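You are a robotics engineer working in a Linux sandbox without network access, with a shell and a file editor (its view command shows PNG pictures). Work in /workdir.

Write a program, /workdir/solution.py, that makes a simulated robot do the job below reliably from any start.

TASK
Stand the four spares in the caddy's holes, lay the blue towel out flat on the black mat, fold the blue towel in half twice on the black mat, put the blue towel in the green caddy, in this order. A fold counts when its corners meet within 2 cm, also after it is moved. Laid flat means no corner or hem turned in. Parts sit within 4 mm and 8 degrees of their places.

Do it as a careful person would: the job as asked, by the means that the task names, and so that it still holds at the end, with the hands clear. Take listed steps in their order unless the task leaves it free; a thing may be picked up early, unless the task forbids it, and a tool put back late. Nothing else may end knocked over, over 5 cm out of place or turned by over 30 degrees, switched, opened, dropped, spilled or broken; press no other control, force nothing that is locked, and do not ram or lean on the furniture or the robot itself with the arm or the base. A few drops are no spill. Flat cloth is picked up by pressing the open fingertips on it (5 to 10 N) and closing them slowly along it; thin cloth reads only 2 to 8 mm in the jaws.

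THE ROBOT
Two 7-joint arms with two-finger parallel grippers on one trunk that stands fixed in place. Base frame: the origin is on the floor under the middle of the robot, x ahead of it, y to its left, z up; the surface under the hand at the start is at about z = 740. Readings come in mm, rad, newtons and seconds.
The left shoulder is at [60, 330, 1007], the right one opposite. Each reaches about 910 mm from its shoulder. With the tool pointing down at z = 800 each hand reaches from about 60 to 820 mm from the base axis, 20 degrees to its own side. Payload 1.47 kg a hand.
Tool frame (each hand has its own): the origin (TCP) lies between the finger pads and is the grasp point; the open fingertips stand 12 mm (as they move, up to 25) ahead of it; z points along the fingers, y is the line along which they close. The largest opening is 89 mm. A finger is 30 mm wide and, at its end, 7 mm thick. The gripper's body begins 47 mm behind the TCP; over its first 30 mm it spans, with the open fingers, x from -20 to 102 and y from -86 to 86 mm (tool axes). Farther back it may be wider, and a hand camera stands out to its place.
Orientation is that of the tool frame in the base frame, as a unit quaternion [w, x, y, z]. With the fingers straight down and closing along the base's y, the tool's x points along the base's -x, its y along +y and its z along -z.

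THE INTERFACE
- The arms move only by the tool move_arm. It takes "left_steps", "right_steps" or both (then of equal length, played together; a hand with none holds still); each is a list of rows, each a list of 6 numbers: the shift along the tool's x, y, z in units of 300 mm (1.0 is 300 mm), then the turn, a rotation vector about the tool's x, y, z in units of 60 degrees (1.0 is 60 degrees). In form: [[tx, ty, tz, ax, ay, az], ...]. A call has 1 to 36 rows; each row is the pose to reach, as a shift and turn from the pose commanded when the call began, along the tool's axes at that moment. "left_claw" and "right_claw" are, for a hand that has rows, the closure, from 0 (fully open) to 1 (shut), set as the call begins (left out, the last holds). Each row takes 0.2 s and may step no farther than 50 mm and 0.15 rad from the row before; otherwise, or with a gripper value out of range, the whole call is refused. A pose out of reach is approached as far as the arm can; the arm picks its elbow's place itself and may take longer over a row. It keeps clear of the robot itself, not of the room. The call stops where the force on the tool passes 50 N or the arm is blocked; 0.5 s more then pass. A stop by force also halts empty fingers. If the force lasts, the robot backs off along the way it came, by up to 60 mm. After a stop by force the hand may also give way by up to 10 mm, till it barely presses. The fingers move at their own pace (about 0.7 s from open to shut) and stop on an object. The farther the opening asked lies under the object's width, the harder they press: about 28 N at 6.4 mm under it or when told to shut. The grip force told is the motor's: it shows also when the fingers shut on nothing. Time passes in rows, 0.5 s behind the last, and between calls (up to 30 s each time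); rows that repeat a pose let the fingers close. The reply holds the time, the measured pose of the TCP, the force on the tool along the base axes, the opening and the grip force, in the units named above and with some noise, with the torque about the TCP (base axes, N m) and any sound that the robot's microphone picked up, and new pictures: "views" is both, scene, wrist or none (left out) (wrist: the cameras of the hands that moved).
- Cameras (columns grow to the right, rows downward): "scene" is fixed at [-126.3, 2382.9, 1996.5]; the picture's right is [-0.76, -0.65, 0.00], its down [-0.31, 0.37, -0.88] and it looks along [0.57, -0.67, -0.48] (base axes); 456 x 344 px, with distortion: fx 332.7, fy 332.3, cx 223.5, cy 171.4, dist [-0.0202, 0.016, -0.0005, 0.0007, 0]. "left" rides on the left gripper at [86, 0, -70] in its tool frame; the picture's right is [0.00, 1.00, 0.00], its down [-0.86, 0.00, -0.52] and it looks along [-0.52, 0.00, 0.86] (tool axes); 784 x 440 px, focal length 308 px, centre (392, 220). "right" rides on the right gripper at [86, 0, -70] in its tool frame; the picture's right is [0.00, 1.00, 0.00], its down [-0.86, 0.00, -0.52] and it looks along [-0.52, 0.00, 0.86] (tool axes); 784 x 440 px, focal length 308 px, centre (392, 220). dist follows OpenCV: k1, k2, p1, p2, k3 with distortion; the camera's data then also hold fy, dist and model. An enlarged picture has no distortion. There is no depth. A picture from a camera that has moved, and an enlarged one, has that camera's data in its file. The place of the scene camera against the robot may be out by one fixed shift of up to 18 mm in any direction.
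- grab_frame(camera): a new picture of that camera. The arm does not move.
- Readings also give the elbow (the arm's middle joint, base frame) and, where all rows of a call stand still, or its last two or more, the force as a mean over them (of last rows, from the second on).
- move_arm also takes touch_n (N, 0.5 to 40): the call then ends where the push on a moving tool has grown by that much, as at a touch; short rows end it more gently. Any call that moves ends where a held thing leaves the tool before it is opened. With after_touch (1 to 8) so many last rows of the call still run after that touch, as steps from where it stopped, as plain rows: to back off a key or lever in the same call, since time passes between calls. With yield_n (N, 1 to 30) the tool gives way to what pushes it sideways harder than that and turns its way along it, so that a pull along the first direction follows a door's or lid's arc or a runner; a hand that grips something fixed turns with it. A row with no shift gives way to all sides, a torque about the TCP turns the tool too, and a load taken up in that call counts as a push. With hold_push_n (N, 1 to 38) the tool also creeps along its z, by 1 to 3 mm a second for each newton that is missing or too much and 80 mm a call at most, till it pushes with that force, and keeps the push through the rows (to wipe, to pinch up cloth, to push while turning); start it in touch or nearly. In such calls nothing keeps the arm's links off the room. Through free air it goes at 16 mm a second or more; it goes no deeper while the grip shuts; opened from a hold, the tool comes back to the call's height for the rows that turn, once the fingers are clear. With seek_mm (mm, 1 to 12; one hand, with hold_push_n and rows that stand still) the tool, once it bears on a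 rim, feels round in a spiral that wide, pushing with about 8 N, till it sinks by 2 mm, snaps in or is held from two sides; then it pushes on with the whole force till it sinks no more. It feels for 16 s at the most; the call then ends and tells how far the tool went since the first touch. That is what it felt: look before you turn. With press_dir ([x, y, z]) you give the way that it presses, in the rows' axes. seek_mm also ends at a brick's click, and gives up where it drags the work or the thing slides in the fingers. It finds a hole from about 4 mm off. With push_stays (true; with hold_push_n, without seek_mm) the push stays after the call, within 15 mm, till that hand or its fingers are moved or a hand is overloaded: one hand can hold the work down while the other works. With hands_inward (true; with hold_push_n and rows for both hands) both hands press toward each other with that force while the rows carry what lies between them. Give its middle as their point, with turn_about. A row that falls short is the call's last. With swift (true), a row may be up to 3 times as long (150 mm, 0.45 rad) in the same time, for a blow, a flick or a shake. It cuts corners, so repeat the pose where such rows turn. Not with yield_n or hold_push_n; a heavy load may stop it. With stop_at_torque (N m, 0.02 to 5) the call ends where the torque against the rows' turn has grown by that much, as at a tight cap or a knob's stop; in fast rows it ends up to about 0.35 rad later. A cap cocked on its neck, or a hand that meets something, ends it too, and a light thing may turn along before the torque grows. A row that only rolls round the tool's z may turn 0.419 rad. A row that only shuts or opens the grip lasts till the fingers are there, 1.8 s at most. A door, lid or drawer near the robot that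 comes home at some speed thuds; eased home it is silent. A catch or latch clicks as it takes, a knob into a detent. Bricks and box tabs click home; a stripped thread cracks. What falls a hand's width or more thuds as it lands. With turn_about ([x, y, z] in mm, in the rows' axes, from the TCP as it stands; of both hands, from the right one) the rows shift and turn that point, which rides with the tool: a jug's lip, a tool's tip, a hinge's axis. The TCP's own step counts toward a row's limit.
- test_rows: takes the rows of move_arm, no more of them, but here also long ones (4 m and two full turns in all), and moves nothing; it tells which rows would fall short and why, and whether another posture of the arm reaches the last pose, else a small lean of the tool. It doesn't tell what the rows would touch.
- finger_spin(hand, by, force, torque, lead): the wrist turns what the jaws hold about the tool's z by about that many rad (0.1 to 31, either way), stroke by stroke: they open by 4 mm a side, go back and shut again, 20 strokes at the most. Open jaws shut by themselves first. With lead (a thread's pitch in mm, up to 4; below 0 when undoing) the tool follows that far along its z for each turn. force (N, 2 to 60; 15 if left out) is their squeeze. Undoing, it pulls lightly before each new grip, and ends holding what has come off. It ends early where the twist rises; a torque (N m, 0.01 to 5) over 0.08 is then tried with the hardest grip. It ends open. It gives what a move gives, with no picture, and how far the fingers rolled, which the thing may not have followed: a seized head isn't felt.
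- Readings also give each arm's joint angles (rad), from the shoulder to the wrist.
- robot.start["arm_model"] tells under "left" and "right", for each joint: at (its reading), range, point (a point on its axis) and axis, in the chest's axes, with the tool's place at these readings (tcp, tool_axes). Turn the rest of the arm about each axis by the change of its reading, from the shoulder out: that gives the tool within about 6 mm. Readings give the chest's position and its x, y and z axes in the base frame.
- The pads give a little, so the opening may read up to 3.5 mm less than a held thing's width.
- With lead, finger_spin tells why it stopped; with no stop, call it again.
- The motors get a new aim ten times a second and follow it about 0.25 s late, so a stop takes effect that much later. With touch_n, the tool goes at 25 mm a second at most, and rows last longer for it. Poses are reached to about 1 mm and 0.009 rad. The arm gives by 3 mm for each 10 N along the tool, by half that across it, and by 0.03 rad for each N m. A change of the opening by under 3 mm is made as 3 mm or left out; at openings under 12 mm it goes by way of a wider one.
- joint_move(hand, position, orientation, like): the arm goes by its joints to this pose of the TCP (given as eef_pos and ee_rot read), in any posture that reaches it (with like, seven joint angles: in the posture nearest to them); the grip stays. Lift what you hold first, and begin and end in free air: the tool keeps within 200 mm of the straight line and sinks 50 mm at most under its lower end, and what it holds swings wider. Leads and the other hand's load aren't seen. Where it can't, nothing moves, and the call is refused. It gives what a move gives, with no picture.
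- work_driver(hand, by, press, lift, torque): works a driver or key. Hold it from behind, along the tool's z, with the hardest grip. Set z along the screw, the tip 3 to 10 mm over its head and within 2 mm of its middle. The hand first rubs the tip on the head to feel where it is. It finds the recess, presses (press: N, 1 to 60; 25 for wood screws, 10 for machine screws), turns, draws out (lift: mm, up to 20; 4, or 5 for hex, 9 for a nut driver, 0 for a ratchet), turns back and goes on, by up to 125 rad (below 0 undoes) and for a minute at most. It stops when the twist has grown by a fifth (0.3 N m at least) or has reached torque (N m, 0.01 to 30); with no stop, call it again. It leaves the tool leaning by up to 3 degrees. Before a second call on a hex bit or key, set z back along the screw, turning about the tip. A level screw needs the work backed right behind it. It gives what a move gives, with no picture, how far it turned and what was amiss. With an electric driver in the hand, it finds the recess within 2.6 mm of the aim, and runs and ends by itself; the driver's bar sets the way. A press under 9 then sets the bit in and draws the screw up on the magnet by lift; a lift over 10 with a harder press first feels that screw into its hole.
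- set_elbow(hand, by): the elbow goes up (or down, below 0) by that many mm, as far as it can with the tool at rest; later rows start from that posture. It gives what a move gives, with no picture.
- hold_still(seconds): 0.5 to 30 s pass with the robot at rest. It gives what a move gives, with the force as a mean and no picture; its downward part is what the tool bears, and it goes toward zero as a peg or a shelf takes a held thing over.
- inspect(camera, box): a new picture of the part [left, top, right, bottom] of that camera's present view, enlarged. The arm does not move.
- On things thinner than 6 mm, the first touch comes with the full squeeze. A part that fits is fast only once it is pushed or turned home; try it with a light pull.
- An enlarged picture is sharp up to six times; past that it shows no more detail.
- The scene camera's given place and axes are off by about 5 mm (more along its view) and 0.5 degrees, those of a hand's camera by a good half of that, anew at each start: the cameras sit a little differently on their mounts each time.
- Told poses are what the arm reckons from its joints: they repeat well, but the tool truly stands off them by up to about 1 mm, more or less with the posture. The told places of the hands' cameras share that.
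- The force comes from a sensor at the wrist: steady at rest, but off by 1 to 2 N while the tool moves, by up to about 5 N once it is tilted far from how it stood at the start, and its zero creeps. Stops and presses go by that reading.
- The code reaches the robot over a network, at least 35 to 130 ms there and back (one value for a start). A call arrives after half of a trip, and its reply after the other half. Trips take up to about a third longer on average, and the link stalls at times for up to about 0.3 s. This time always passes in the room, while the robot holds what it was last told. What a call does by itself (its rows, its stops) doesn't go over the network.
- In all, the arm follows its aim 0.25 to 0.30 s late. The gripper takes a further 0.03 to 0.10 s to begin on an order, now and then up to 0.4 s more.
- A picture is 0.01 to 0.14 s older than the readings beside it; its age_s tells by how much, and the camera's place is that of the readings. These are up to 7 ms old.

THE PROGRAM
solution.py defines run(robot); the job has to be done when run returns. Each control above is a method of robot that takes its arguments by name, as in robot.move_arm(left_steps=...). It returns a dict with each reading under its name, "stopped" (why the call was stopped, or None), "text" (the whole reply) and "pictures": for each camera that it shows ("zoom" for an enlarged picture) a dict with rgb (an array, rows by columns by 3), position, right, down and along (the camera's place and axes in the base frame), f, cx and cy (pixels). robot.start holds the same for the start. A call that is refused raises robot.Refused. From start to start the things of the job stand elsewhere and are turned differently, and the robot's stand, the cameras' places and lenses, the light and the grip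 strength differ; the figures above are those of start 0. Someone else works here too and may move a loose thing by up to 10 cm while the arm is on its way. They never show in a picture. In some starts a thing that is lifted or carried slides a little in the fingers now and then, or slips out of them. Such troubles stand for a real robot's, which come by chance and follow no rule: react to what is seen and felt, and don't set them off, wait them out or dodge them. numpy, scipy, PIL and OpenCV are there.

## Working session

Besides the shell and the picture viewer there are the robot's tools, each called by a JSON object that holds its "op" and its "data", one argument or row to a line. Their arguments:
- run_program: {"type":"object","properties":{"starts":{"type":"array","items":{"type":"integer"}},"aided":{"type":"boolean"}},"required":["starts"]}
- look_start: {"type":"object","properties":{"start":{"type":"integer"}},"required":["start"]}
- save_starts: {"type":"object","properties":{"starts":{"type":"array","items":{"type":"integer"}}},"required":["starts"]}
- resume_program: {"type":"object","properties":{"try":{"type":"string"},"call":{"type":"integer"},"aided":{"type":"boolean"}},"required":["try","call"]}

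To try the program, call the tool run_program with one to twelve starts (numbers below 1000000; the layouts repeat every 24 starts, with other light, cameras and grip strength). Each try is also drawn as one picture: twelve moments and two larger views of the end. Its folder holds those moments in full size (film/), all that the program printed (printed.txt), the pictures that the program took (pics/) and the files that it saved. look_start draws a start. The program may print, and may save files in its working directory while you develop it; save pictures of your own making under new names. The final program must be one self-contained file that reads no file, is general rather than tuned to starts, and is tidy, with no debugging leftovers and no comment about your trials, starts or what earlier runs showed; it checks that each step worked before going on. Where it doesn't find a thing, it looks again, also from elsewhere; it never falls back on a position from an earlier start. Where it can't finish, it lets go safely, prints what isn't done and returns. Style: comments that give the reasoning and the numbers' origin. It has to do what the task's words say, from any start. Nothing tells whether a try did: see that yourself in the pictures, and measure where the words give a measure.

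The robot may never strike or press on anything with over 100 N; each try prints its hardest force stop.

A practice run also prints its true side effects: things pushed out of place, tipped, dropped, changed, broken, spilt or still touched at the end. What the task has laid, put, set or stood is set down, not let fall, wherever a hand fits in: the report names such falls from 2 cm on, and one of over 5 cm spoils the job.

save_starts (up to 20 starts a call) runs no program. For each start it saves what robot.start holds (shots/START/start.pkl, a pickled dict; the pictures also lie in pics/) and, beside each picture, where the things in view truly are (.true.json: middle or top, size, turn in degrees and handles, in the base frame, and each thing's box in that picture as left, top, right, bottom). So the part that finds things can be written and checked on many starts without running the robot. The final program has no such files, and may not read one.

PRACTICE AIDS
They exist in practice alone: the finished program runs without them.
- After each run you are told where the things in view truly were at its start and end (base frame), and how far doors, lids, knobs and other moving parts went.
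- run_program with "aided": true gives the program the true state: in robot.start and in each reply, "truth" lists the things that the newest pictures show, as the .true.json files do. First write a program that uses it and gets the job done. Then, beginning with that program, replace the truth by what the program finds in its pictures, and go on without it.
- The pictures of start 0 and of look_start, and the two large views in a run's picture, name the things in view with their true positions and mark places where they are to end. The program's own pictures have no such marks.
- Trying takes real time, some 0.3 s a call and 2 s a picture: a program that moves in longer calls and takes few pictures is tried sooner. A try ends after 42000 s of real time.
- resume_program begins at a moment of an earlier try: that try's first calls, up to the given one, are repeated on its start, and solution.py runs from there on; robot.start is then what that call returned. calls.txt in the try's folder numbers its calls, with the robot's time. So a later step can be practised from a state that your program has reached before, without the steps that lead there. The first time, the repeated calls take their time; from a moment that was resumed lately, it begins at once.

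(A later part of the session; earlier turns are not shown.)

```bash
cd /workdir/src; cat b_find.py
```

```text
# ---------------------------------------------------------------------------------- finding things

# rings: (radius, height) of the coloured part of the body. hole: its width in the caddy's block.
# grip: how far above its foot a spare is taken, near its top so that the fingers clear the block.
Spare = namedtuple('Spare', 'name colour width height rings hole grip')
TUBE = Spare('tube spanner', None, 22, 70, ((11, 0), (11, 70)), 23.3, 60)
POT = Spare('grease pot', 'blue', 41, 54, ((20, 7), (20.5, 54)), 41.3, 48)
CARTON = Spare('plug carton', 'yellow', 24, 75, ((17, 0), (17, 75)), 25.5, 63)
PHIAL = Spare('oil phial', 'orange', 32, 84, ((16, 0), (16, 61), (11, 67)), 33.4, 59)
# The narrow gaps between the holes suit this order best.
SPARES = (TUBE, POT, CARTON, PHIAL)

# foot: the middle of the bottom face. heading: of a side if it stands, of its top if it lies.
# misfit: how far (mm) the outline seen is from the one expected.
Place = namedtuple('Place', 'foot heading lying misfit')
Caddy = namedtuple('Caddy', 'box block holes')   # the box heads toward the block's end
Bench = namedtuple('Bench', 'mat edge')          # edge: the x of the table's near edge


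def find_mat(view):
    """The mat is the large patch darker than the table (0.6 times as bright) and without colour."""
    grid = np.stack(np.meshgrid(np.arange(400., 1000, 2), np.arange(-500., 400, 2), [MAT]), -1)[:, :, 0]
    pixels = view.pixels(grid)
    grey, saturation = sample(view.grey, pixels), sample(view.saturation, pixels)
    plain = view.inside(pixels) & (saturation < 0.2)
    ahead = plain & (pixels[..., 1] < 250)         # the fingers begin below this row
    limit = cv2.threshold(grey[ahead].clip(0, 255).astype(np.uint8), 0, 255, cv2.THRESH_OTSU)[0]
    level = np.median(grey[ahead & (grey < limit)])
    found = patches(opened(plain & (grey < 1.28 * level) & (grey > 0.72 * level), 15), 150 ** 2)
    if found:
        mat = Box.around((found[0] - .5) * 2 + grid[0, 0, :2])
        if area_of(found[0]) * 4 > 0.7 * mat.length * mat.width:
            return mat


def find_edge(view, mat):
    """The table's near edge is the sharpest change of colour before the mat, seen between the fingers."""
    near = mat.point(-mat.length / 2)[0]
    xs = np.arange(near - 80, near - 10)
    pixels = view.pixels([[(x, view.eye[1] + y, TABLE) for y in range(-90, 91, 4)] for x in xs])
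    profile = np.array([np.median(sample(np.log(view.rgb[..., channel] + 10), pixels), 1) for channel in range(3)])
    return xs[np.linalg.norm(gaussian_filter1d(profile, 1.5, order=1), axis=0).argmax()]


def white_balance(view, area):
    """The gains that make an area grey on the whole."""
    grid = [area.point(ahead * area.length, left * area.width)
            for ahead in np.linspace(-0.2, 0.4, 20) for left in np.linspace(-0.4, 0.4, 30)]
    pixels = view.pixels(grid)
    columns, rows = pixels[view.inside(pixels)].astype(int).T
    colour = np.median(view.rgb[rows, columns], 0)
    return colour.mean() / colour


def find_caddy(view):
    """The green tray, and the wooden block across one end of it."""
    green = opened(view.mask('green'), 2)
    found = patches(cv2.dilate(green, np.ones((3, 3))), 2000)
    if not found or not view.inside(found[0]).all():
        return None
    box = Box.around(view.on_level(found[0], CADDY_RIM))
    if box.width > box.length:
        box = Box.around(view.on_level(found[0], CADDY_RIM), box.heading + 90)
    rows, columns = np.nonzero(opened(view.mask('wood') & (view.saturation < COLOURS['orange'][2])))
    wood = view.on_level(np.c_[columns, rows] + .5, BLOCK_TOP)
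    wood = wood[box.holds(wood)]
    if len(wood) < 200:
        return None
    if np.median(box.local(wood)[:, 0]) < 0:
        box = box._replace(heading=wrap(box.heading + 180))
    # The block takes up the last 60 mm of the tray.
    return Caddy(box, Box(box.point(box.length / 2 - 32), box.heading, 60, box.width), {})


def outline_of(spare, width, heading, count=32):
    """Points along the outline of a spare's cross-section, or of its hole."""
    ring = circle(width / 2, count)
    if spare is CARTON:
        ring = (ring * (width / 2) / np.abs(ring).max(1, keepdims=True)) @ turn(UP, -heading)[:2, :2]
    return np.c_[ring, np.zeros(count)]


def contrast(view, image, centres, outer, inner):
    """How much higher the image is on the outer outline than on the inner, all the way round.

    It is the mean of the two weakest of eight sectors, so a mere arc of an edge does not count.
    """
    step = sample(image, view.pixels(centres[:, None] + outer)) - sample(image, view.pixels(centres[:, None] + inner))
    return np.sort(step.reshape(len(centres), 8, -1).mean(2), 1)[:, :2].mean(1)


def best_spot(score, box, z, step=1.5):
    """Where in the box the score is highest: first on a grid, then to a fifth of a millimetre."""
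    def grid(reach_ahead, reach_left, step):
        ahead, left = np.meshgrid(np.arange(-reach_ahead, reach_ahead, step), np.arange(-reach_left, reach_left, step))
        return np.c_[ahead.ravel(), left.ravel(), 0 * left.ravel()] @ turn(UP, -box.heading)

    spots = box.point(z=z) + grid(box.length / 2, box.width / 2, step)
    spots = spots[score(spots).argmax()] + grid(3, 3, 0.2)
    scores = score(spots)
    return spots[scores >= scores.max() - 0.1 * abs(scores.max())].mean(0), scores.max()


def find_hole(view, caddy, spare):
    """The middle of the spare's hole: the spot with wood all round an outline of its size."""
    wood = np.log(view.rgb[..., 0] + 10)          # the block's top is redder and lighter than any hole
    outer, inner = (outline_of(spare, spare.hole + more, caddy.box.heading) for more in (3, -3))
    hole, score = best_spot(lambda spots: contrast(view, wood, spots, outer, inner), caddy.block, BLOCK_TOP)
    DBG['hole'] = score  #DBG
    return hole if score > 0.25 else None


def body_points(spare, foot, heading, lying):
    """Points on the rims of a spare's coloured body."""
    if spare is CARTON:
        section = circle(1, 4, 45)
    else:
        section = circle(1, 24)
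    points = np.vstack([np.c_[radius * section, np.full(len(section), z)] for radius, z in spare.rings])
    return foot + points @ (turn(UP, heading) @ turn([0, 1, 0], 90 * lying)).T


def middle_of(spare, place):
    return place.foot + spare.height / 2 * (toward(place.heading) if place.lying else UP)


def fit_body(view, spare, pixels):
    """The standing or lying place whose outline matches that of these pixels best.

    Convex outlines are compared by how far they reach in each of 24 directions.
    """
    ways = circle(1, 24)
    reach = (pixels @ ways.T).max(0) + 0.5
    rough = view.on_level((pixels.min(0) + pixels.max(0)) / 2, MAT + 25)
    scale = (view.eye[2] - MAT - 25) / view.focal
    places = []
    for lying, heading in ((False, 0), (False, 45), (True, 0), (True, 60), (True, 120)):
        def place_of(values):
            foot = at_height(values, MAT)
            if lying:
                foot += spare.width / 2 * UP - spare.height / 2 * toward(values[2])
            return foot, values[2], lying

        def misfit(values):
            return scale * ((view.pixels(body_points(spare, *place_of(values))) @ ways.T).max(0) - reach)

        fit = least_squares(misfit, [*rough[:2], heading], loss='soft_l1', diff_step=None, max_nfev=25)
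        places.append(Place(*place_of(fit.x), float(np.sqrt(np.mean(fit.fun ** 2)))))
    return min(places, key=lambda place: place.misfit)


def find_tube(view, area):
    """A standing tube shows as a bright ring round a dark bore."""
    light = np.log(view.grey + 10)
    ring, bore, beside = (outline_of(TUBE, width, 0, 16) for width in (20, 13, 27))

    def score(spots):
        return np.minimum(contrast(view, light, spots, ring, bore), contrast(view, light, spots, ring, beside) + 0.3)

    top, strength = best_spot(score, area, MAT + TUBE.height, 2)
    DBG['tube'] = strength  #DBG
    return Place(at_height(top, MAT), 0., False, 0.) if strength > 0.35 else None


def find_spare(view, spare, area):
    """The spare's place within the area, or None."""
    if spare is TUBE:
        return find_tube(view, area)
    # The label parts a body's colour into pieces, which 25 mm of closing join again.
    mask = opened(view.mask(spare.colour), 2)
    gap = int(25 * view.focal / (view.eye[2] - MAT)) | 1
    joined = cv2.dilate(mask, cv2.getStructuringElement(cv2.MORPH_ELLIPSE, (gap, gap))) if spare is PHIAL else mask
    count, labels = cv2.connectedComponents(cv2.dilate(joined, np.ones((5, 5))))
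    places = []
    for label in range(1, count):
        rows, columns = np.nonzero(mask & (labels == label))
        pixels = np.c_[columns, rows] + .5
        size = len(pixels) * ((view.eye[2] - MAT - 30) / view.focal) ** 2
        if 150 < size < 9000 and area.holds(view.on_level(pixels.mean(0), MAT + 30)):
            places.append(fit_body(view, spare, pixels))
    return min((place for place in places if place.misfit < 12), key=lambda place: place.misfit, default=None)
```

```bash
cd /workdir/src; cat c_spares.py
```

```text
# ---------------------------------------------------------------------------------- the bench

# From 430 mm up a camera takes in 600 by 1100 mm; its fingers hide only what is nearer than x = 540.
LOOKOUT = {hand: np.array([600., 200. * SIDE[hand], MAT + 430]) for hand in HANDS}
# Other viewpoints, as offsets from the first.
ELSEWHERE = np.array([[0, 0, 0], [70, 0, -40], [-40, 90, -20], [50, 170, -50], [40, -110, -30]], float)


def park(rig, hand):
    """Draws a hand back toward its shoulder, out of the other's way."""
    rig.move({hand: (np.array([450., 330. * SIDE[hand] - 60 * (hand == 'right') * SIDE[hand], 1120.]), tool(0, LOOK_DOWN))})


def look_from(rig, hand, eye, axes=tool(0, LOOK_DOWN), jaws=None):
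    rig.move({hand: looking(eye, axes)}, jaws, rest=1)
    return rig.view(hand)


def search(rig, finder, what):
    """Applies a finder to the right camera's view of the bench, from one place after another."""
    for offset in ELSEWHERE:
        found = finder(look_from(rig, 'right', LOOKOUT['right'] + offset, jaws=WIDE))
        if found is not None:
            return found
    raise Setback(f'{what} is not to be seen')


def set_up(rig):
    """Brings both cameras over the bench, calibrates them and returns the bench."""
    for hand in HANDS:
        rig.posture(hand, looking(LOOKOUT[hand]))
    views = {hand: rig.view(hand) for hand in HANDS}
    for hand in HANDS:
        rig.calibrate(hand, [View(rig.robot.start['pictures'][hand]), views[hand]])
    park(rig, 'left')
    # The bench as a whole is grey enough to find the mat by; the mat then gives the exact balance.
    rig.gains['right'] = white_balance(views['right'], around(LOOKOUT['right'] + [90, 150, 0], 400))
    mat = search(rig, find_mat, 'the mat')
    rig.gains = {hand: white_balance(views[hand], mat) for hand in HANDS}
    note('SETUP', repr(dict(mat=[mat.centre.round(1).tolist(), *np.round(mat[1:], 1).tolist()], shift={h: v.round(2).tolist() for h, v in rig.shift.items()}, gains={h: v.round(3).tolist() for h, v in rig.gains.items()})))  #DBG
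    return Bench(mat, find_edge(rig.view('right'), mat))


# ---------------------------------------------------------------------------------- the spares

LEAN = 25                     # with this lean the arm reaches the block, and the camera sees the hole
CLEAR = MAT + 135             # at this height of the TCP the fingers pass over every standing spare
ROOM = 14                     # the jaws open this much wider than a spare to go down round it


def clearance(point, axes, opening, others):
    """The least gap between the gripper and other spares, given as {spare: place}."""
    # A finger is 8 mm thick at its tip and its links stand out more and more toward the body.
    shell = [(x, side * (opening / 2 + out), z) for side in (1, -1) for x in (-15, 0, 15)
             for z, out in ((20, 0), (20, 8), (0, 9), (-12, 14), (-25, 24), (-40, 40))]
    shell += [(x, y, z) for x in (-20, 20, 60, 102) for y in range(-60, 61, 30) for z in (-47, -77)]
    shell = point + np.array(shell) @ axes.T
    gap = 50.
    for spare, place in others.items():
        way = toward(place.heading) if place.lying else UP
        along = (shell - place.foot) @ way
        beside = np.linalg.norm(shell - place.foot - along[:, None] * way, axis=1) - spare.rings[-1][0] - 3 * (spare is PHIAL)
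        gap = min(gap, np.maximum(beside, np.maximum(along - spare.height, -along)).min())
    return gap


def grasp_of(spare, place, heading):
    """The spare is held by the ends of the pads, 14 mm ahead of the TCP."""
    axes = tool(heading, LEAN)
    return place.foot + spare.grip * UP - 14 * axes[:, 2], axes


def best_heading(rig, spare, place, others):
    """The heading that leaves the fingers most room, else the easiest, and that room."""
    easy = bearing('right', place.foot) / 2
    if spare is CARTON:
        headings = [wrap(place.heading, 90) + quarter for quarter in (-90, 0, 90)]
    else:
        headings = range(-40, 81, 10)
    rooms = {heading: clearance(*grasp_of(spare, place, heading), spare.width + ROOM, others)
             for heading in headings
             if -50 <= heading <= 85 and rig.reaches('right', grasp_of(spare, place, heading))}
    if not rooms:
        return easy, -50.
    heading = max(rooms, key=lambda heading: min(rooms[heading], 12) - 0.05 * abs(heading - easy))
    return heading, rooms[heading]


def pick(rig, spare, place, others):
    """Grips a standing spare. It is looked at again from close by, as it may have been moved."""
    heading = best_heading(rig, spare, place, others)[0]
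    for _ in range(3):
        axes = tool(heading, LEAN)
        view = look_from(rig, 'right', at_height(place.foot, CLEAR + 100), axes, spare.width + ROOM)
        seen = find_spare(view, spare, around(place.foot, 90))
        if seen is None or seen.lying:
            raise Setback(f'the {spare.name} no longer stands where it stood')
        moved, place = distance(seen.foot, place.foot), seen
        heading = best_heading(rig, spare, place, others)[0]
        if moved < 8:
            break
    point, axes = grasp_of(spare, place, heading)
    rig.move({'right': (at_height(point, CLEAR), axes)})
    rig.move({'right': (point, axes)}, step=5, touch_n=4)
    if rig.stopped:
        raise Setback(f'a finger met something beside the {spare.name}')
    view = rig.view('right')
    seen = find_spare(view, spare, around(place.foot, 30))
    if seen is None or distance(seen.foot, place.foot) > 5:
        keep(view, 'not between', [place.foot], true=False); note('not between', spare.name, place, seen)  #DBG
        raise Setback(f'the {spare.name} is not between the fingers')
    return place, close_on(rig, spare, place.foot)


def close_on(rig, spare, point):
    """Closes the jaws; returns where the given point of the spare then is in the tool's frame."""
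    # 3 mm under the width holds firmly and spares the carton.
    rig.grip('right', spare.width - 3)
    check_held(rig, spare)
    held = rig.axes('right').T @ (point - rig.position('right'))
    return held * [1, 0, 1]                        # the jaws have centred it


def check_held(rig, spare):
    if not -1.8 < rig.opening('right') - spare.width < 3:
        raise Setback(f'the {spare.name} is not in the jaws')


def lower_to_touch(rig, depth, force=3):
    rig.move({'right': (rig.position('right') - depth * UP, None)}, step=4, touch_n=force)


def insert(rig, spare, held, caddy):
    """Carries the held spare to its hole and lets it down to the caddy's floor; returns the hole."""
    # The carton has to be square to its hole. The tube's is next to the wall, which the wrist
    # keeps off by leaning toward it.
    axes = tool(caddy.box.heading - 20 * (spare is TUBE), LEAN)

    def over(point, z):
        return at_height(point, z) - axes @ held, axes

    def foot():
        return rig.position('right') + rig.axes('right') @ held

    high = MAT + PHIAL.height + 10
    front = -55 * toward(caddy.box.heading)
    hole = caddy.holes[spare]
    rig.rise('right', high - foot()[2])
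    rig.move({'right': [over(hole + front, high), over(hole + front, BLOCK_TOP + 25)]}, rest=2)
    check_held(rig, spare)
    hole = find_hole(rig.view('right'), Caddy(caddy.box, around(hole, 24), None), spare)
    if hole is None:
        return None
    rig.move({'right': [over(hole, BLOCK_TOP + 25), over(hole, BLOCK_TOP + 12)]}, rest=1)
    # The arm misses a pose by up to 1 mm and half a degree, and the hole is only 0.7 mm wider a side.
    rig.move({'right': (rig.position('right') + at_height(hole, BLOCK_TOP + 12) - foot(), None)}, rest=1)
    lower_to_touch(rig, foot()[2] - CADDY_FLOOR + 1.5)
    note('first touch', spare.name, foot() - hole, rig.opening('right'))  #DBG
    if rig.stopped and foot()[2] > CADDY_FLOOR + 6:
        check_held(rig, spare)
        rig.play({'right': [rig.pose('right')] * 4}, hold_push_n=6, seek_mm=4,
                 press_dir=(rig.axes('right').T @ -UP).tolist())
        note('seek', foot() - hole, str(rig.stopped)[30:100])  #DBG
    check_held(rig, spare)
    # It may have slid in the jaws, so half of the hole's depth is taken as being in.
    return hole if foot()[2] < BLOCK_TOP - 14 else None


def let_go(rig, spare, room=5):
    """Opens just enough to be free, as the gaps beside a seated spare are 14 mm, and draws off."""
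    rig.grip('right', spare.width + room)
    rig.move({'right': (at_height(rig.position('right'), CLEAR + 5), None)}, step=25)


def put_back(rig, spare, held, pose):
    """Stands the held spare where it was taken from, so that it can be gripped afresh."""
    high = pose[0][2] + PHIAL.height + 10
    rig.move({'right': [(at_height(rig.position('right'), high), None), (at_height(pose[0], high), pose[1]),
                        (pose[0] + 20 * UP, None)]})
    lower_to_touch(rig, 30)
    let_go(rig, spare, ROOM)


def seat(rig, spare, place, others, caddy):
    place, held = pick(rig, spare, place, others)
    taken = rig.pose('right')
    hole = insert(rig, spare, held, caddy)
    if hole is None:
        put_back(rig, spare, held, taken)
        raise Setback(f'the {spare.name} did not go into its hole')
    let_go(rig, spare)
    # From straight above only its top shows, and that has to lie over the hole.
    view = look_from(rig, 'right', at_height(hole, CLEAR + 108), tool(caddy.box.heading - 20 * (spare is TUBE), LEAN))
    seen = find_spare(view, spare, around(hole, 36))
    note('seated', spare.name, seen and (seen.foot - hole, seen.lying, seen.misfit))  #DBG
    if seen is None or seen.lying or distance(seen.foot[:2], hole[:2]) > 5:
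        keep(view, 'not seated')  #DBG
        raise Setback(f'the {spare.name} does not stand in its hole')


def survey_holes(rig):
    """Finds the caddy and, from close above its block, the holes that are empty."""
    caddy = search(rig, find_caddy, 'the caddy')
    view = look_from(rig, 'right', caddy.block.point(-40, 10, CLEAR + 125))
    holes = {spare: find_hole(view, caddy, spare) for spare in SPARES}
    return caddy._replace(holes={spare: hole for spare, hole in holes.items() if hole is not None})


def survey_spares(rig, mat, caddy, wanted):
    """Where the wanted spares are. They may have been moved 100 mm, or have fallen into the caddy."""
    area = mat._replace(length=mat.length + 40, width=mat.width + 160)
    places = {}

    def finder(view):
        for spare in wanted:
            place = places.get(spare) or find_spare(view, spare, area)
            if place:
                places[spare] = place
        keep(view, 'survey', [middle_of(s, p) for s, p in places.items()], true=False)  #DBG
        return places if len(places) == len(wanted) else None

    try:
        return search(rig, finder, 'a spare')
    except Setback:
        return places


def stand_spares(rig, mat):
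    """Seats one spare after another; returns the names of those that it could not."""
    wanted, caddy = list(SPARES), None
    for _ in range(16):
        try:
            caddy = caddy or survey_holes(rig)
            places = survey_spares(rig, mat, caddy, wanted)
            others = {spare: {s: p for s, p in places.items() if s is not spare} for spare in places}
            ready = [spare for spare in wanted if spare in places and spare in caddy.holes]
            if not ready:
                raise Setback('no spare with an empty hole is to be seen')
            # Take the first in order round which the fingers have 4 mm, else the one with most room.
            spare = max(ready, key=lambda s: min(best_heading(rig, s, places[s], others[s])[1], 4) - 50 * places[s].lying)
            seat(rig, spare, places[spare], others[spare], caddy)
            wanted.remove(spare)
        except Setback as setback:
            print(f'Trying again: {setback}.')
            note('SETBACK', setback)  #DBG
            caddy = None
            rig.grip('right', min(rig.opening('right') + 8, WIDE))
            rig.move({'right': (at_height(rig.position('right'), max(CLEAR + 40, rig.position('right')[2])), None)})
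        if not wanted:
            break
    return [spare.name for spare in wanted]
```

```bash
cd /workdir/src; cat d_1see.py d_2handle.py d_3spread.py
```

```text
# ---------------------------------------------------------------------------------- seeing the towel

LENGTH, WIDTH = 350., 250.
DIAGONAL = np.hypot(LENGTH, WIDTH)
CLOTH = MAT + 2.5                        # the top of one layer on the mat


class Corner(namedtuple('Corner', 'index tip point angle')):
    """A bend of an outline: its index and tip there, and the point where its two sides would meet."""

    @property
    def gap(self):
        return distance(self.tip, self.point)

    @property
    def square(self):
        """Whether it looks like one of the towel's own corners, if perhaps a curled one."""
        return abs(self.angle - 90) < 24 and self.gap < 14

    @property
    def sharp(self):
        """Turned in by as little as 20 mm, a corner falls 12 mm short of its point."""
        return abs(self.angle - 90) < 14 and self.gap < 8


# start, end: on the hem. inward: the way from it on to its cloth. whole: it has a square corner at both ends.
Hem = namedtuple('Hem', 'start end inward whole merit')


class Shape:
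    """The towel as it lies: its outline, counter-clockwise and a point a millimetre, and its corners."""

    def __init__(self, view, contour, level):
        points = view.on_level(np.vstack([contour[::2], contour[:1]]), level)
        if cv2.contourArea(np.float32(points[:, :2]), True) < 0:
            points = points[::-1]
        along = np.r_[0, np.cumsum(np.linalg.norm(np.diff(points, axis=0), axis=1))]
        self.view = view
        self.outline = np.array([np.interp(np.arange(along[-1]), along, column) for column in points.T]).T
        self.area = area_of(self.outline) / (LENGTH * WIDTH)
        self.middle = self.outline.mean(0)
        # A corner is where the outline turns outward by more than 45 degrees within 50 mm each way.
        ahead, behind = np.roll(self.outline, -50, 0) - self.outline, self.outline - np.roll(self.outline, 50, 0)
        bend = gaussian_filter1d(angle_from(behind, ahead), 8, mode='wrap')
        peaks = np.nonzero((bend > 45) & (bend == maximum_filter1d(bend, 81, mode='wrap')))[0]
        self.corners = [self.corner_at(index) for index in peaks]

    def along(self, index, steps):
        return self.outline[(index + np.asarray(steps)) % len(self.outline)]

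    def depth(self, point):
        """How far inside the outline a point is."""
        return cv2.pointPolygonTest(np.float32(self.outline[::4, :2]), (float(point[0]), float(point[1])), True)

    def corner_at(self, index):
        sides = []
        for way in (1, -1):
            points = self.along(index, way * np.arange(25, 70))
            direction = np.linalg.svd(points - points.mean(0), full_matrices=False)[2][0]
            sides.append((points.mean(0), direction * np.sign(direction @ (points[-1] - points[0]))))
        angle = angle_from(sides[0][1], sides[1][1]) % 360
        point = meeting_point(sides)[0] if 30 < angle < 150 else self.outline[index]
        steps = np.arange(-25, 26)
        index += steps[np.linalg.norm(self.along(index, steps) - point, axis=1).argmin()]
        return Corner(index, self.along(index, 0), point, angle)

    def hem_from(self, corner, way):
        """Follows the hem from a corner, forward (1) or back (-1) along the outline, while it runs straight."""
        points = self.along(corner.index, way * np.arange(400))
        steps = np.arange(40, 365)
        bend = way * angle_from(points[steps] - points[np.maximum(steps - 80, 8)], points[steps + 20] - points[steps])
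        last = np.argmax(np.r_[np.abs(bend[:-1]) > 30, True])
        end = points[steps[last] + 10]
        others = [other for other in self.corners if other.square and distance(other.tip, end) < 25]
        end, clarity = others[0].tip if others else end, 0.02
        if bend[last] < 0 and steps[last] < 200:
            end, clarity = self.hem_within(points[8], points[steps[last]], way)
        inward = way * toward(heading_of(end - corner.tip) + 90)
        return Hem(corner.tip, end, inward, bool(others), min(distance(corner.tip, end), 300) + 3000 * clarity)

    def hem_within(self, start, notch, way):
        """Where two hems cross, the upper one goes on over the cloth as a thin dark line.

        Returns its end and by what part it is darker; grain alone gives up to 0.004.
        """
        light = np.log(self.view.rgb[..., 1:].mean(2) + 10)
        dark = (cv2.GaussianBlur(light, (0, 0), 2.5) - cv2.GaussianBlur(light, (0, 0), 0.9)).clip(-0.02, 0.02)
        lines = []
        for angle in range(-12, 13):
            direction = toward(heading_of(notch - start) + angle)
            for aside in range(-4, 5, 2):
                points = notch + aside * np.cross(UP, direction) + np.arange(25, 105)[:, None] * direction
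                lines.append((sample(dark, self.view.pixels(points)).mean(), angle))
        clarity, angle = max(lines)
        if clarity < 0.005:
            return notch, 0.
        direction = toward(heading_of(notch - start) + angle)
        ends = notch + np.arange(0, LENGTH - distance(start, notch), 4)[:, None] * direction
        beside = [self.depth(end + 10 * way * np.cross(UP, direction)) > 0 for end in ends]
        return ends[max(np.argmin(beside + [False]) - 1, 0)], clarity


def find_towel(view, area, level=CLOTH):
    """The shape of the largest blue patch within the area, or None."""
    mask = opened(view.mask('towel'), 2)
    mask[rows, columns] = area.holds(view.on_level(np.c_[columns, rows] + .5, level))
    found = patches(mask, (60 * view.focal / (view.eye[2] - level)) ** 2)
    return Shape(view, found[0], level) if found else None


# ---------------------------------------------------------------------------------- handling cloth

EMPTY = 0.9                              # shut jaws read up to 0.4 mm; with one layer in them, 1.5 or more
PINCH = 42                               # jaws this wide raise a ridge; narrower ones slide over the cloth
SCRAPE = 68                              # four layers need this much to buckle in


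def touching(point, axes, opening):
    """The pose in which the fingertips' lowest edge is on the mat at the point."""
    edge = [-15 * np.sign(axes[2, 0]) * (abs(axes[2, 0]) > 0.05), 0, finger_length(opening)]
    return at_height(point, MAT) - axes @ edge, axes


def raised(pose, by):
    return pose[0] + by * UP, pose[1]


def reach_down(rig, hand, spot, heading):
    """The steepest orientation that reaches the spot with the jaws closing across a heading, or None.

    Both fingertips have to touch, so the tool can lean only along that heading; backward by
    little, as that brings the camera down. Far out, the heading has to give way toward the arm's.
    """
    toward_arm = wrap(bearing(hand, spot) - heading)
    for give, lean in ((0, 0), (0, 15), (0, -15), (0, 28), (25, 28), (50, 28), (75, 28)):
        axes = tool(heading + np.clip(toward_arm, -give, give), lean)
        if rig.reaches(hand, raised(touching(spot, axes, PINCH), 10)):
            return axes


def check_cloth(rig, hands):
    for hand in hands:
        if rig.opening(hand) < EMPTY:
            raise Setback(f'the {hand} hand has no cloth in it')


def gather(rig, spots, openings, force, still=np.zeros(3)):
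    """Presses the fingertips on the cloth at {hand: (point, axes)}, closes them along it and lifts it.

    The hands are so stiff that one layer more under a finger takes the other off the cloth, so at
    each of the openings they are tilted till both fingers bear. With `still`, the way from the TCP
    to one finger, the hand moves so that this finger stays where it is.
    """
    def load(hand):
        return np.array([rig.reply[hand + '_ft_force'], rig.reply[hand + '_ft_torque']])

    def press(opening, tilts, shift=0):
        rig.play({hand: [(rig.position(hand) + shift * still, rig.axes(hand) @ turn([1, 0, 0], tilt))] * 2
                  for hand, tilt in tilts.items()}, opening, hold_push_n=force)

    poses = {hand: touching(*spot, openings[0]) for hand, spot in spots.items()}
    for hand in sorted(poses, reverse=True):          # the right hand first, as it has been looking from the middle
        rig.posture(hand, raised(poses[hand], 110))
    rig.move({hand: raised(pose, 35) for hand, pose in poses.items()}, openings[0], rest=2)
    free = {hand: load(hand) for hand in poses}
    rig.move({hand: raised(pose, 4) for hand, pose in poses.items()}, step=5, touch_n=force - 2)
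    for opening, narrower in zip(openings, [*openings[1:], 0]):
        tilts = dict.fromkeys(poses, 0.)
        for _ in range(6 if opening > 35 else 1):
            press(opening, tilts)
            for hand, tilt in tilts.items():
                push, torque = (load(hand) - free[hand]) @ rig.axes(hand)
                # Where the push acts: -1 and 1 are the two fingertips.
                where = (1000 * torque[0] + finger_length(opening) * push[1]) / max(-push[2], 2) / (opening / 2 + 3.5)
                tilt = -tilt / 2 if tilt * where < 0 else np.sign(where) * (abs(tilt) or 65 / opening)
                tilts[hand] = tilt * (abs(where) > 0.6)
                DBG.setdefault('lv', []).append('%s%.1f' % (hand[0], where))  #DBG
            if not any(tilts.values()):
                break
        note('level', opening, *DBG.pop('lv'), *[rig.axes(h)[2, 1] * 57.3 for h in poses], *[rig.position(h) for h in poses])  #DBG
        if opening in DBG.get('watch', ()): zoom(rig, list(poses)[0], 'o%d' % opening)  #DBG
        if still.any():
            press(None, dict.fromkeys(poses, 0.), (opening - narrower) / 2)
    press(0, dict.fromkeys(poses, 0.))
    rig.rise(list(spots), 15)
    note('pinch', [rig.opening(hand) for hand in spots]); towel('pinched')  #DBG
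    check_cloth(rig, spots)


def pinch(rig, spots):
    """Takes up the top layer as a ridge."""
    gather(rig, spots, [PINCH], 8)
    rig.rise(list(spots), 25)


def scrape(rig, edge, inward):
    """Takes up all layers at an edge with the right hand.

    One finger pins them, so that they cannot shift, while the other pushes the edge along the mat.
    """
    axes = turn(np.cross(inward, UP), 4) @ tool(heading_of(inward) - 90)
    gather(rig, {'right': (edge + (SCRAPE / 2 - 7) * inward, axes)}, range(SCRAPE, 10, -10), 6, inward)


def drag(rig, spots, goals):
    """Slides the towel over the table under the fingertips, which unlike a pinch leaves no crease."""
    axes = tool(0, 15)
    poses = {hand: touching(spot, axes, PINCH) for hand, spot in spots.items()}
    rig.move({hand: [raised(pose, 110), raised(pose, 20)] for hand, pose in poses.items()}, PINCH)
    rig.move({hand: raised(pose, 3) for hand, pose in poses.items()}, step=5, touch_n=4)
    push = dict(hold_push_n=4, press_dir=(axes.T @ -UP).tolist())
    rig.play({hand: [rig.pose(hand)] * 2 for hand in spots}, **push)
    rig.move({hand: (rig.position(hand) + at_height(goals[hand] - spots[hand], 0), None) for hand in spots}, step=12, **push)
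    rig.rise(list(spots), 70)


def shake(rig, hands, times=2):
    """Jerks the cloth up and down by 100 mm, which shakes out folds that friction would keep."""
    rig.play({hand: [raised(rig.pose(hand), by) for by in (-100, -100, 0, 0) * times + (0, 0)] for hand in hands},
             swift=True)
    check_cloth(rig, hands)


def abreast(rig, base, span, *stages):
    """Routes for two hands side by side through (ahead of the base, height over the mat, lean) stages.

    The jaws close across the line between the hands; each camera stays on the side that it is on.
    """
    line = rig.position('left') - rig.position('right')
    return {hand: [(base.point(ahead, SIDE[hand] * span / 2, MAT + height),
                    tool(base.heading, lean, -90 * np.sign(rig.axes(hand)[:, 0] @ line))) for ahead, height, lean in stages]
            for hand in HANDS}


def front_of(bench, left=0.):
    """A base for two hands on the table's edge, before the middle of the mat."""
    return around((bench.edge, bench.mat.centre[1] + left), 0)


def stretch(rig, most):
    """Draws the hands apart till the cloth pulls with 3 N; returns the span that leaves it just slack."""
    line = at_height(rig.position('left') - rig.position('right'), 0)
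    more = (most * unit(line) - line) / 2
    rig.move({hand: (rig.position(hand) + SIDE[hand] * more, None) for hand in HANDS}, step=5, touch_n=3)
    check_cloth(rig, HANDS)
    note('span', distance(*map(rig.position, HANDS)), [rig.opening(hand) for hand in HANDS])  #DBG
    return distance(*map(rig.position, HANDS)) - 10


def release(rig, hands, opening=32):
    """Lets go and draws off; returns where."""
    points = [rig.position(hand) for hand in hands]
    rig.grip(hands, opening)
    rig.rise(hands, 70)
    return points


def stand_by(rig, hand):
    rig.posture(hand, outstretched(hand, (440, 310 * SIDE[hand], 1100), 25))


def look_at_towel(rig, mat):
    """The towel's shape, from where the open fingers hide nothing on the table."""
    area = mat._replace(centre=mat.point(0, 90), length=mat.length + 160, width=mat.width + 270)
    stand_by(rig, 'left')
    for offset in ELSEWHERE:
        rig.posture('right', looking(np.array([570, -60, MAT + 430]) + offset))
        rig.grip('right', WIDE)
        shape = find_towel(rig.view('right'), area)
        if shape is not None:
            keep(shape.view, 'towel', [c.point for c in shape.corners]); towel()  #DBG
            return shape
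    raise Setback('the towel is not to be seen')


def lay_in_row(rig, hand):
    """Shakes out what one hand holds and draws it down across the mat; returns where it let go."""
    rig.move({hand: [outstretched(hand, (620, rig.position(hand)[1], MAT + 330), 20),
                     outstretched(hand, (610, -150 * SIDE[hand], MAT + 360), 30)]})
    shake(rig, [hand])
    rig.move({hand: [outstretched(hand, (620, 70 * SIDE[hand], MAT + 80), 10),
                     outstretched(hand, (620, 130 * SIDE[hand], MAT + 45), 0)]})
    return release(rig, [hand])


def put_down(rig, bench):
    """Frees the hands after a setback. Cloth that hangs from them is laid on the mat first.

    Returns where they then let it go, or None if none was hanging.
    """
    low = [hand for hand in HANDS if rig.position(hand)[2] < MAT + 110]
    aloft = [hand for hand in HANDS if EMPTY < rig.opening(hand) < 20 and hand not in low]
    if low:
        rig.move({hand: (at_height(rig.position(hand), MAT + 35), None) for hand in low}, step=5, touch_n=3)
        release(rig, low)
    if len(aloft) == 2:
        span = min(distance(*map(rig.position, HANDS)), 300)
        rig.move(abreast(rig, front_of(bench, 45), span, (60, 370, 10), (80, 200, 10), (220, 45, 10)))
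        return release(rig, HANDS)
    if aloft:
        stand_by(rig, OTHER[aloft[0]])
        return lay_in_row(rig, aloft[0])


def recover(rig, bench, setback):
    """Reports a setback and puts the towel down, over again if that meets with one too."""
    print(f'Trying again: {setback}.')
    note('SETBACK', setback)  #DBG
    for _ in range(3):
        try:
            return put_down(rig, bench)
        except Setback as another:
            print(f'Trying again: {another}.')
            note('SETBACK2', another)  #DBG


# ---------------------------------------------------------------------------------- spreading

def within_reach(spot):
    """Both fingertips are on the table, and the hand is clear of the caddy and of the rack at the left."""
    return spot[0] > 502 and -262 < spot[1] < 215


def trail(rig, mat, shape, held):
    """Takes a heap up by its rim, far from where it was last held, and lays it down in a row."""
    hand = 'left' if shape.middle[1] > mat.centre[1] else 'right'
    spots = np.stack(np.meshgrid(np.arange(500., 900, 6), np.arange(-300., 300, 6)), -1).reshape(-1, 2)
    spots = [spot for spot in spots if within_reach(spot) and shape.depth(spot) > 20]
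    away = np.mean(held, 0)[:2] if held else np.array([900., 300 * SIDE[hand]]) + DBG.get('jitter', 0)
    stand_by(rig, OTHER[hand])
    for spot in sorted(spots, key=lambda spot: -distance(spot, away)):
        axes = reach_down(rig, hand, spot, bearing(hand, spot))
        if axes is not None:
            pinch(rig, {hand: (spot, axes)})
            return lay_in_row(rig, hand)
    raise Setback('the towel is out of reach')


def grips_at(rig, spots):
    """{hand: (spot, axes)} with the jaws closing across the line between two spots, if both hands get there.

    The ridge that they raise then runs from hand to hand, and the cloth hangs from it in one plane.
    """
    left, right = sorted(spots, key=lambda spot: -spot[1])
    # The wrists need 150 mm, and one hand cannot work behind the other.
    if distance(left, right) < 150 or left[1] - right[1] < 0.5 * distance(left, right):
        return None
    grips = {}
    for hand, spot in zip(HANDS, (left, right)):
        outward = heading_of(SIDE[hand] * (left - right))
        axes = reach_down(rig, hand, spot, outward)
        if axes is None and distance(left, right) > 300:       # there is room for a camera between the hands
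            axes = reach_down(rig, hand, spot, outward + 180)
        if axes is None or not within_reach(spot):
            return None
        grips[hand] = spot, axes
    return grips


def spot_near(shape, end, other, inward, margin):
    """Where to pinch near one end of a line: on the line, or just inside it if it is a hem."""
    way = unit(other - end)
    across = np.cross(UP, way) if inward is None else inward
    offsets = np.arange(-40 if inward is None else -8, 61, 2)
    for along in range(17 + margin, 70, 3):           # at 17 mm the finger is on the cloth with its whole width
        point = end + along * way
        on = [offset for offset in offsets if shape.depth(point + offset * across) > 0]
        if len(on) > 18:
            # The outer finger goes 5 mm inside a hem.
            first = on[0] if inward is None or on[0] > offsets[0] else 0
            return point + across * min(first + PINCH / 2 + 5 + margin if inward is not None else 10, (first + on[-1]) / 2)
    return end + 40 * way


def best_grips(rig, shape, held, margin):
    """Where the two hands should take the towel next, and the hem that this is, if it is one.

    What hung lowest at the last lay is a true corner and lies open; where it was held it may be
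    bunched. Held by a hem that starts at such a corner, all the rest of the towel hangs free.
    """
    def freshness(corner):
        return min(150, *(distance(corner.tip[:2], point[:2]) for point in held))

    hems = [shape.hem_from(corner, way) for corner in shape.corners if corner.square and freshness(corner) > 90
            for way in (1, -1)]
    # Held by a short hem, the towel would only come to lie lengthwise, with its long hems out of reach.
    hems = [hem for hem in hems if not (hem.whole and distance(hem.start, hem.end) < WIDTH + 12)]
    DBG['hems'] = hems  #DBG
    pairs = sorted(combinations(shape.corners, 2),
                   key=lambda pair: -distance(pair[0].tip, pair[1].tip) - sum(map(freshness, pair)) / 2)
    for line in sorted(hems, key=lambda hem: -hem.merit) + [Hem(a.tip, b.tip, None, False, 0) for a, b in pairs]:
        grips = grips_at(rig, [spot_near(shape, *ends, line.inward, margin)
                               for ends in ((line.start, line.end), (line.end, line.start))])
        if grips:
            return grips, line
    return None, None


def hang(rig, bench, grips):
    """Lifts the towel by two spots, shakes it and pulls it taut; returns the span of the hands."""
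    pinch(rig, grips)
    rig.move(abreast(rig, front_of(bench, 65), distance(*map(rig.position, HANDS)) - 20, (110, 370, 10)))
    span = stretch(rig, DIAGONAL)
    rig.move(abreast(rig, front_of(bench, 65), span - 15, (110, 370, 10)))
    shake(rig, HANDS)
    if DBG.get('scene'): scene('hung')  #DBG
    return stretch(rig, DIAGONAL)


def draw_on(rig, bench, span, whole):
    """Draws the hanging towel on over the table's edge, which strokes its lower corners open."""
    note('draw on')  #DBG
    # A long hem is held with a span of 320 mm. Any more has to stay off the caddy, any less within reach.
    base = front_of(bench, abs(span - 320) / 2)
    # From a whole hem the full width hangs down; from any other line, less.
    end = WIDTH + 15 if whole else WIDTH - 15
    rig.move(abreast(rig, base, span, (-60, 370, 0), (-60, 90, 0)), rest=2)
    rig.move(abreast(rig, base, span, (end - 90, 60, 8), (end, 34, 17 if whole else 10)), step=25)
    check_cloth(rig, HANDS)
    return release(rig, HANDS)


def far_corners(shape):
    """{hand: corner} for the two corners that are farthest from the robot."""
    corners = sorted(shape.corners, key=lambda corner: -corner.point[0])[:2]
    if len(corners) < 2:
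        raise Setback('the towel shows no corners')
    return dict(zip(HANDS, sorted(corners, key=lambda corner: -corner.point[1])))


def lay_flat(rig, bench, span):
    """Lays the towel down from its far hem toward the robot.

    The pinch has folded the held hem, so that is let go just past the table's edge, where it
    drops open. Then the towel is slid back on to the mat.
    """
    note('lay flat')  #DBG
    base = front_of(bench)
    rig.move(abreast(rig, base, span, (323, 290, 35), (323, 250, 35)), rest=2)
    rig.move(abreast(rig, base, span, (128, 80, 5), (-25, 55, 0), (-25, 26, 0)), step=25)
    check_cloth(rig, HANDS)
    release(rig, HANDS)
    mat = bench.mat
    corners = far_corners(look_at_towel(rig, mat))
    spots = {hand: corner.tip - [14, 36 * SIDE[hand], 0] for hand, corner in corners.items()}
    apart = distance(*spots.values())
    goals = {hand: mat.point(WIDTH + 5 - mat.length / 2, SIDE[hand] * apart / 2, CLOTH) for hand in HANDS}
    drag(rig, spots, goals)
    return list(goals.values())


def lies_flat(shape, mat):
    """Whether the towel is open, on the mat and crosswise. A hem turned in by 15 mm takes 4 percent off the area."""
    tips = [corner.tip for corner in shape.corners]
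    return (shape.area > 0.99 and len(tips) == 4 and all(corner.sharp for corner in shape.corners)
            and mat.holds(tips, 5).all() and Box.around(tips).width > LENGTH - 20)


def spread(rig, bench, held):
    """Lays the towel out again and again, each time by better spots, till it is flat; returns its shape."""
    misses, laid = 0, False
    for _ in range(DBG.get('rounds', 30)):
        shape = look_at_towel(rig, bench.mat)
        note('area', shape.area * 100, TRUTH.get('blue towel', {}).get('lies_open', 0) * 100, [(int(c.angle), int(c.gap)) for c in shape.corners], 'real', time.time() - DBG['t0'])  #DBG
        DBG.setdefault('areas', []).append(int(shape.area * 100))  #DBG
        if lies_flat(shape, bench.mat):
            return shape
        try:
            grips, line = best_grips(rig, shape, held, 4 * (misses % 4)) if held else (None, None)
            if grips is None:
                held, laid = trail(rig, bench.mat, shape, held), False
            else:
                show_grips(shape, grips)  #DBG
                span = hang(rig, bench, grips)
                # If laying it flat has just failed, it is turned over, to be taken by its other hem.
                whole = line.whole and span > LENGTH - 50
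                laid = whole and not laid
                held = lay_flat(rig, bench, span) if laid else draw_on(rig, bench, span, whole)
            misses = 0
        except Setback as setback:
            held, misses = recover(rig, bench, setback) or held, misses + 1
    raise Setback('the towel would not lie flat')
```

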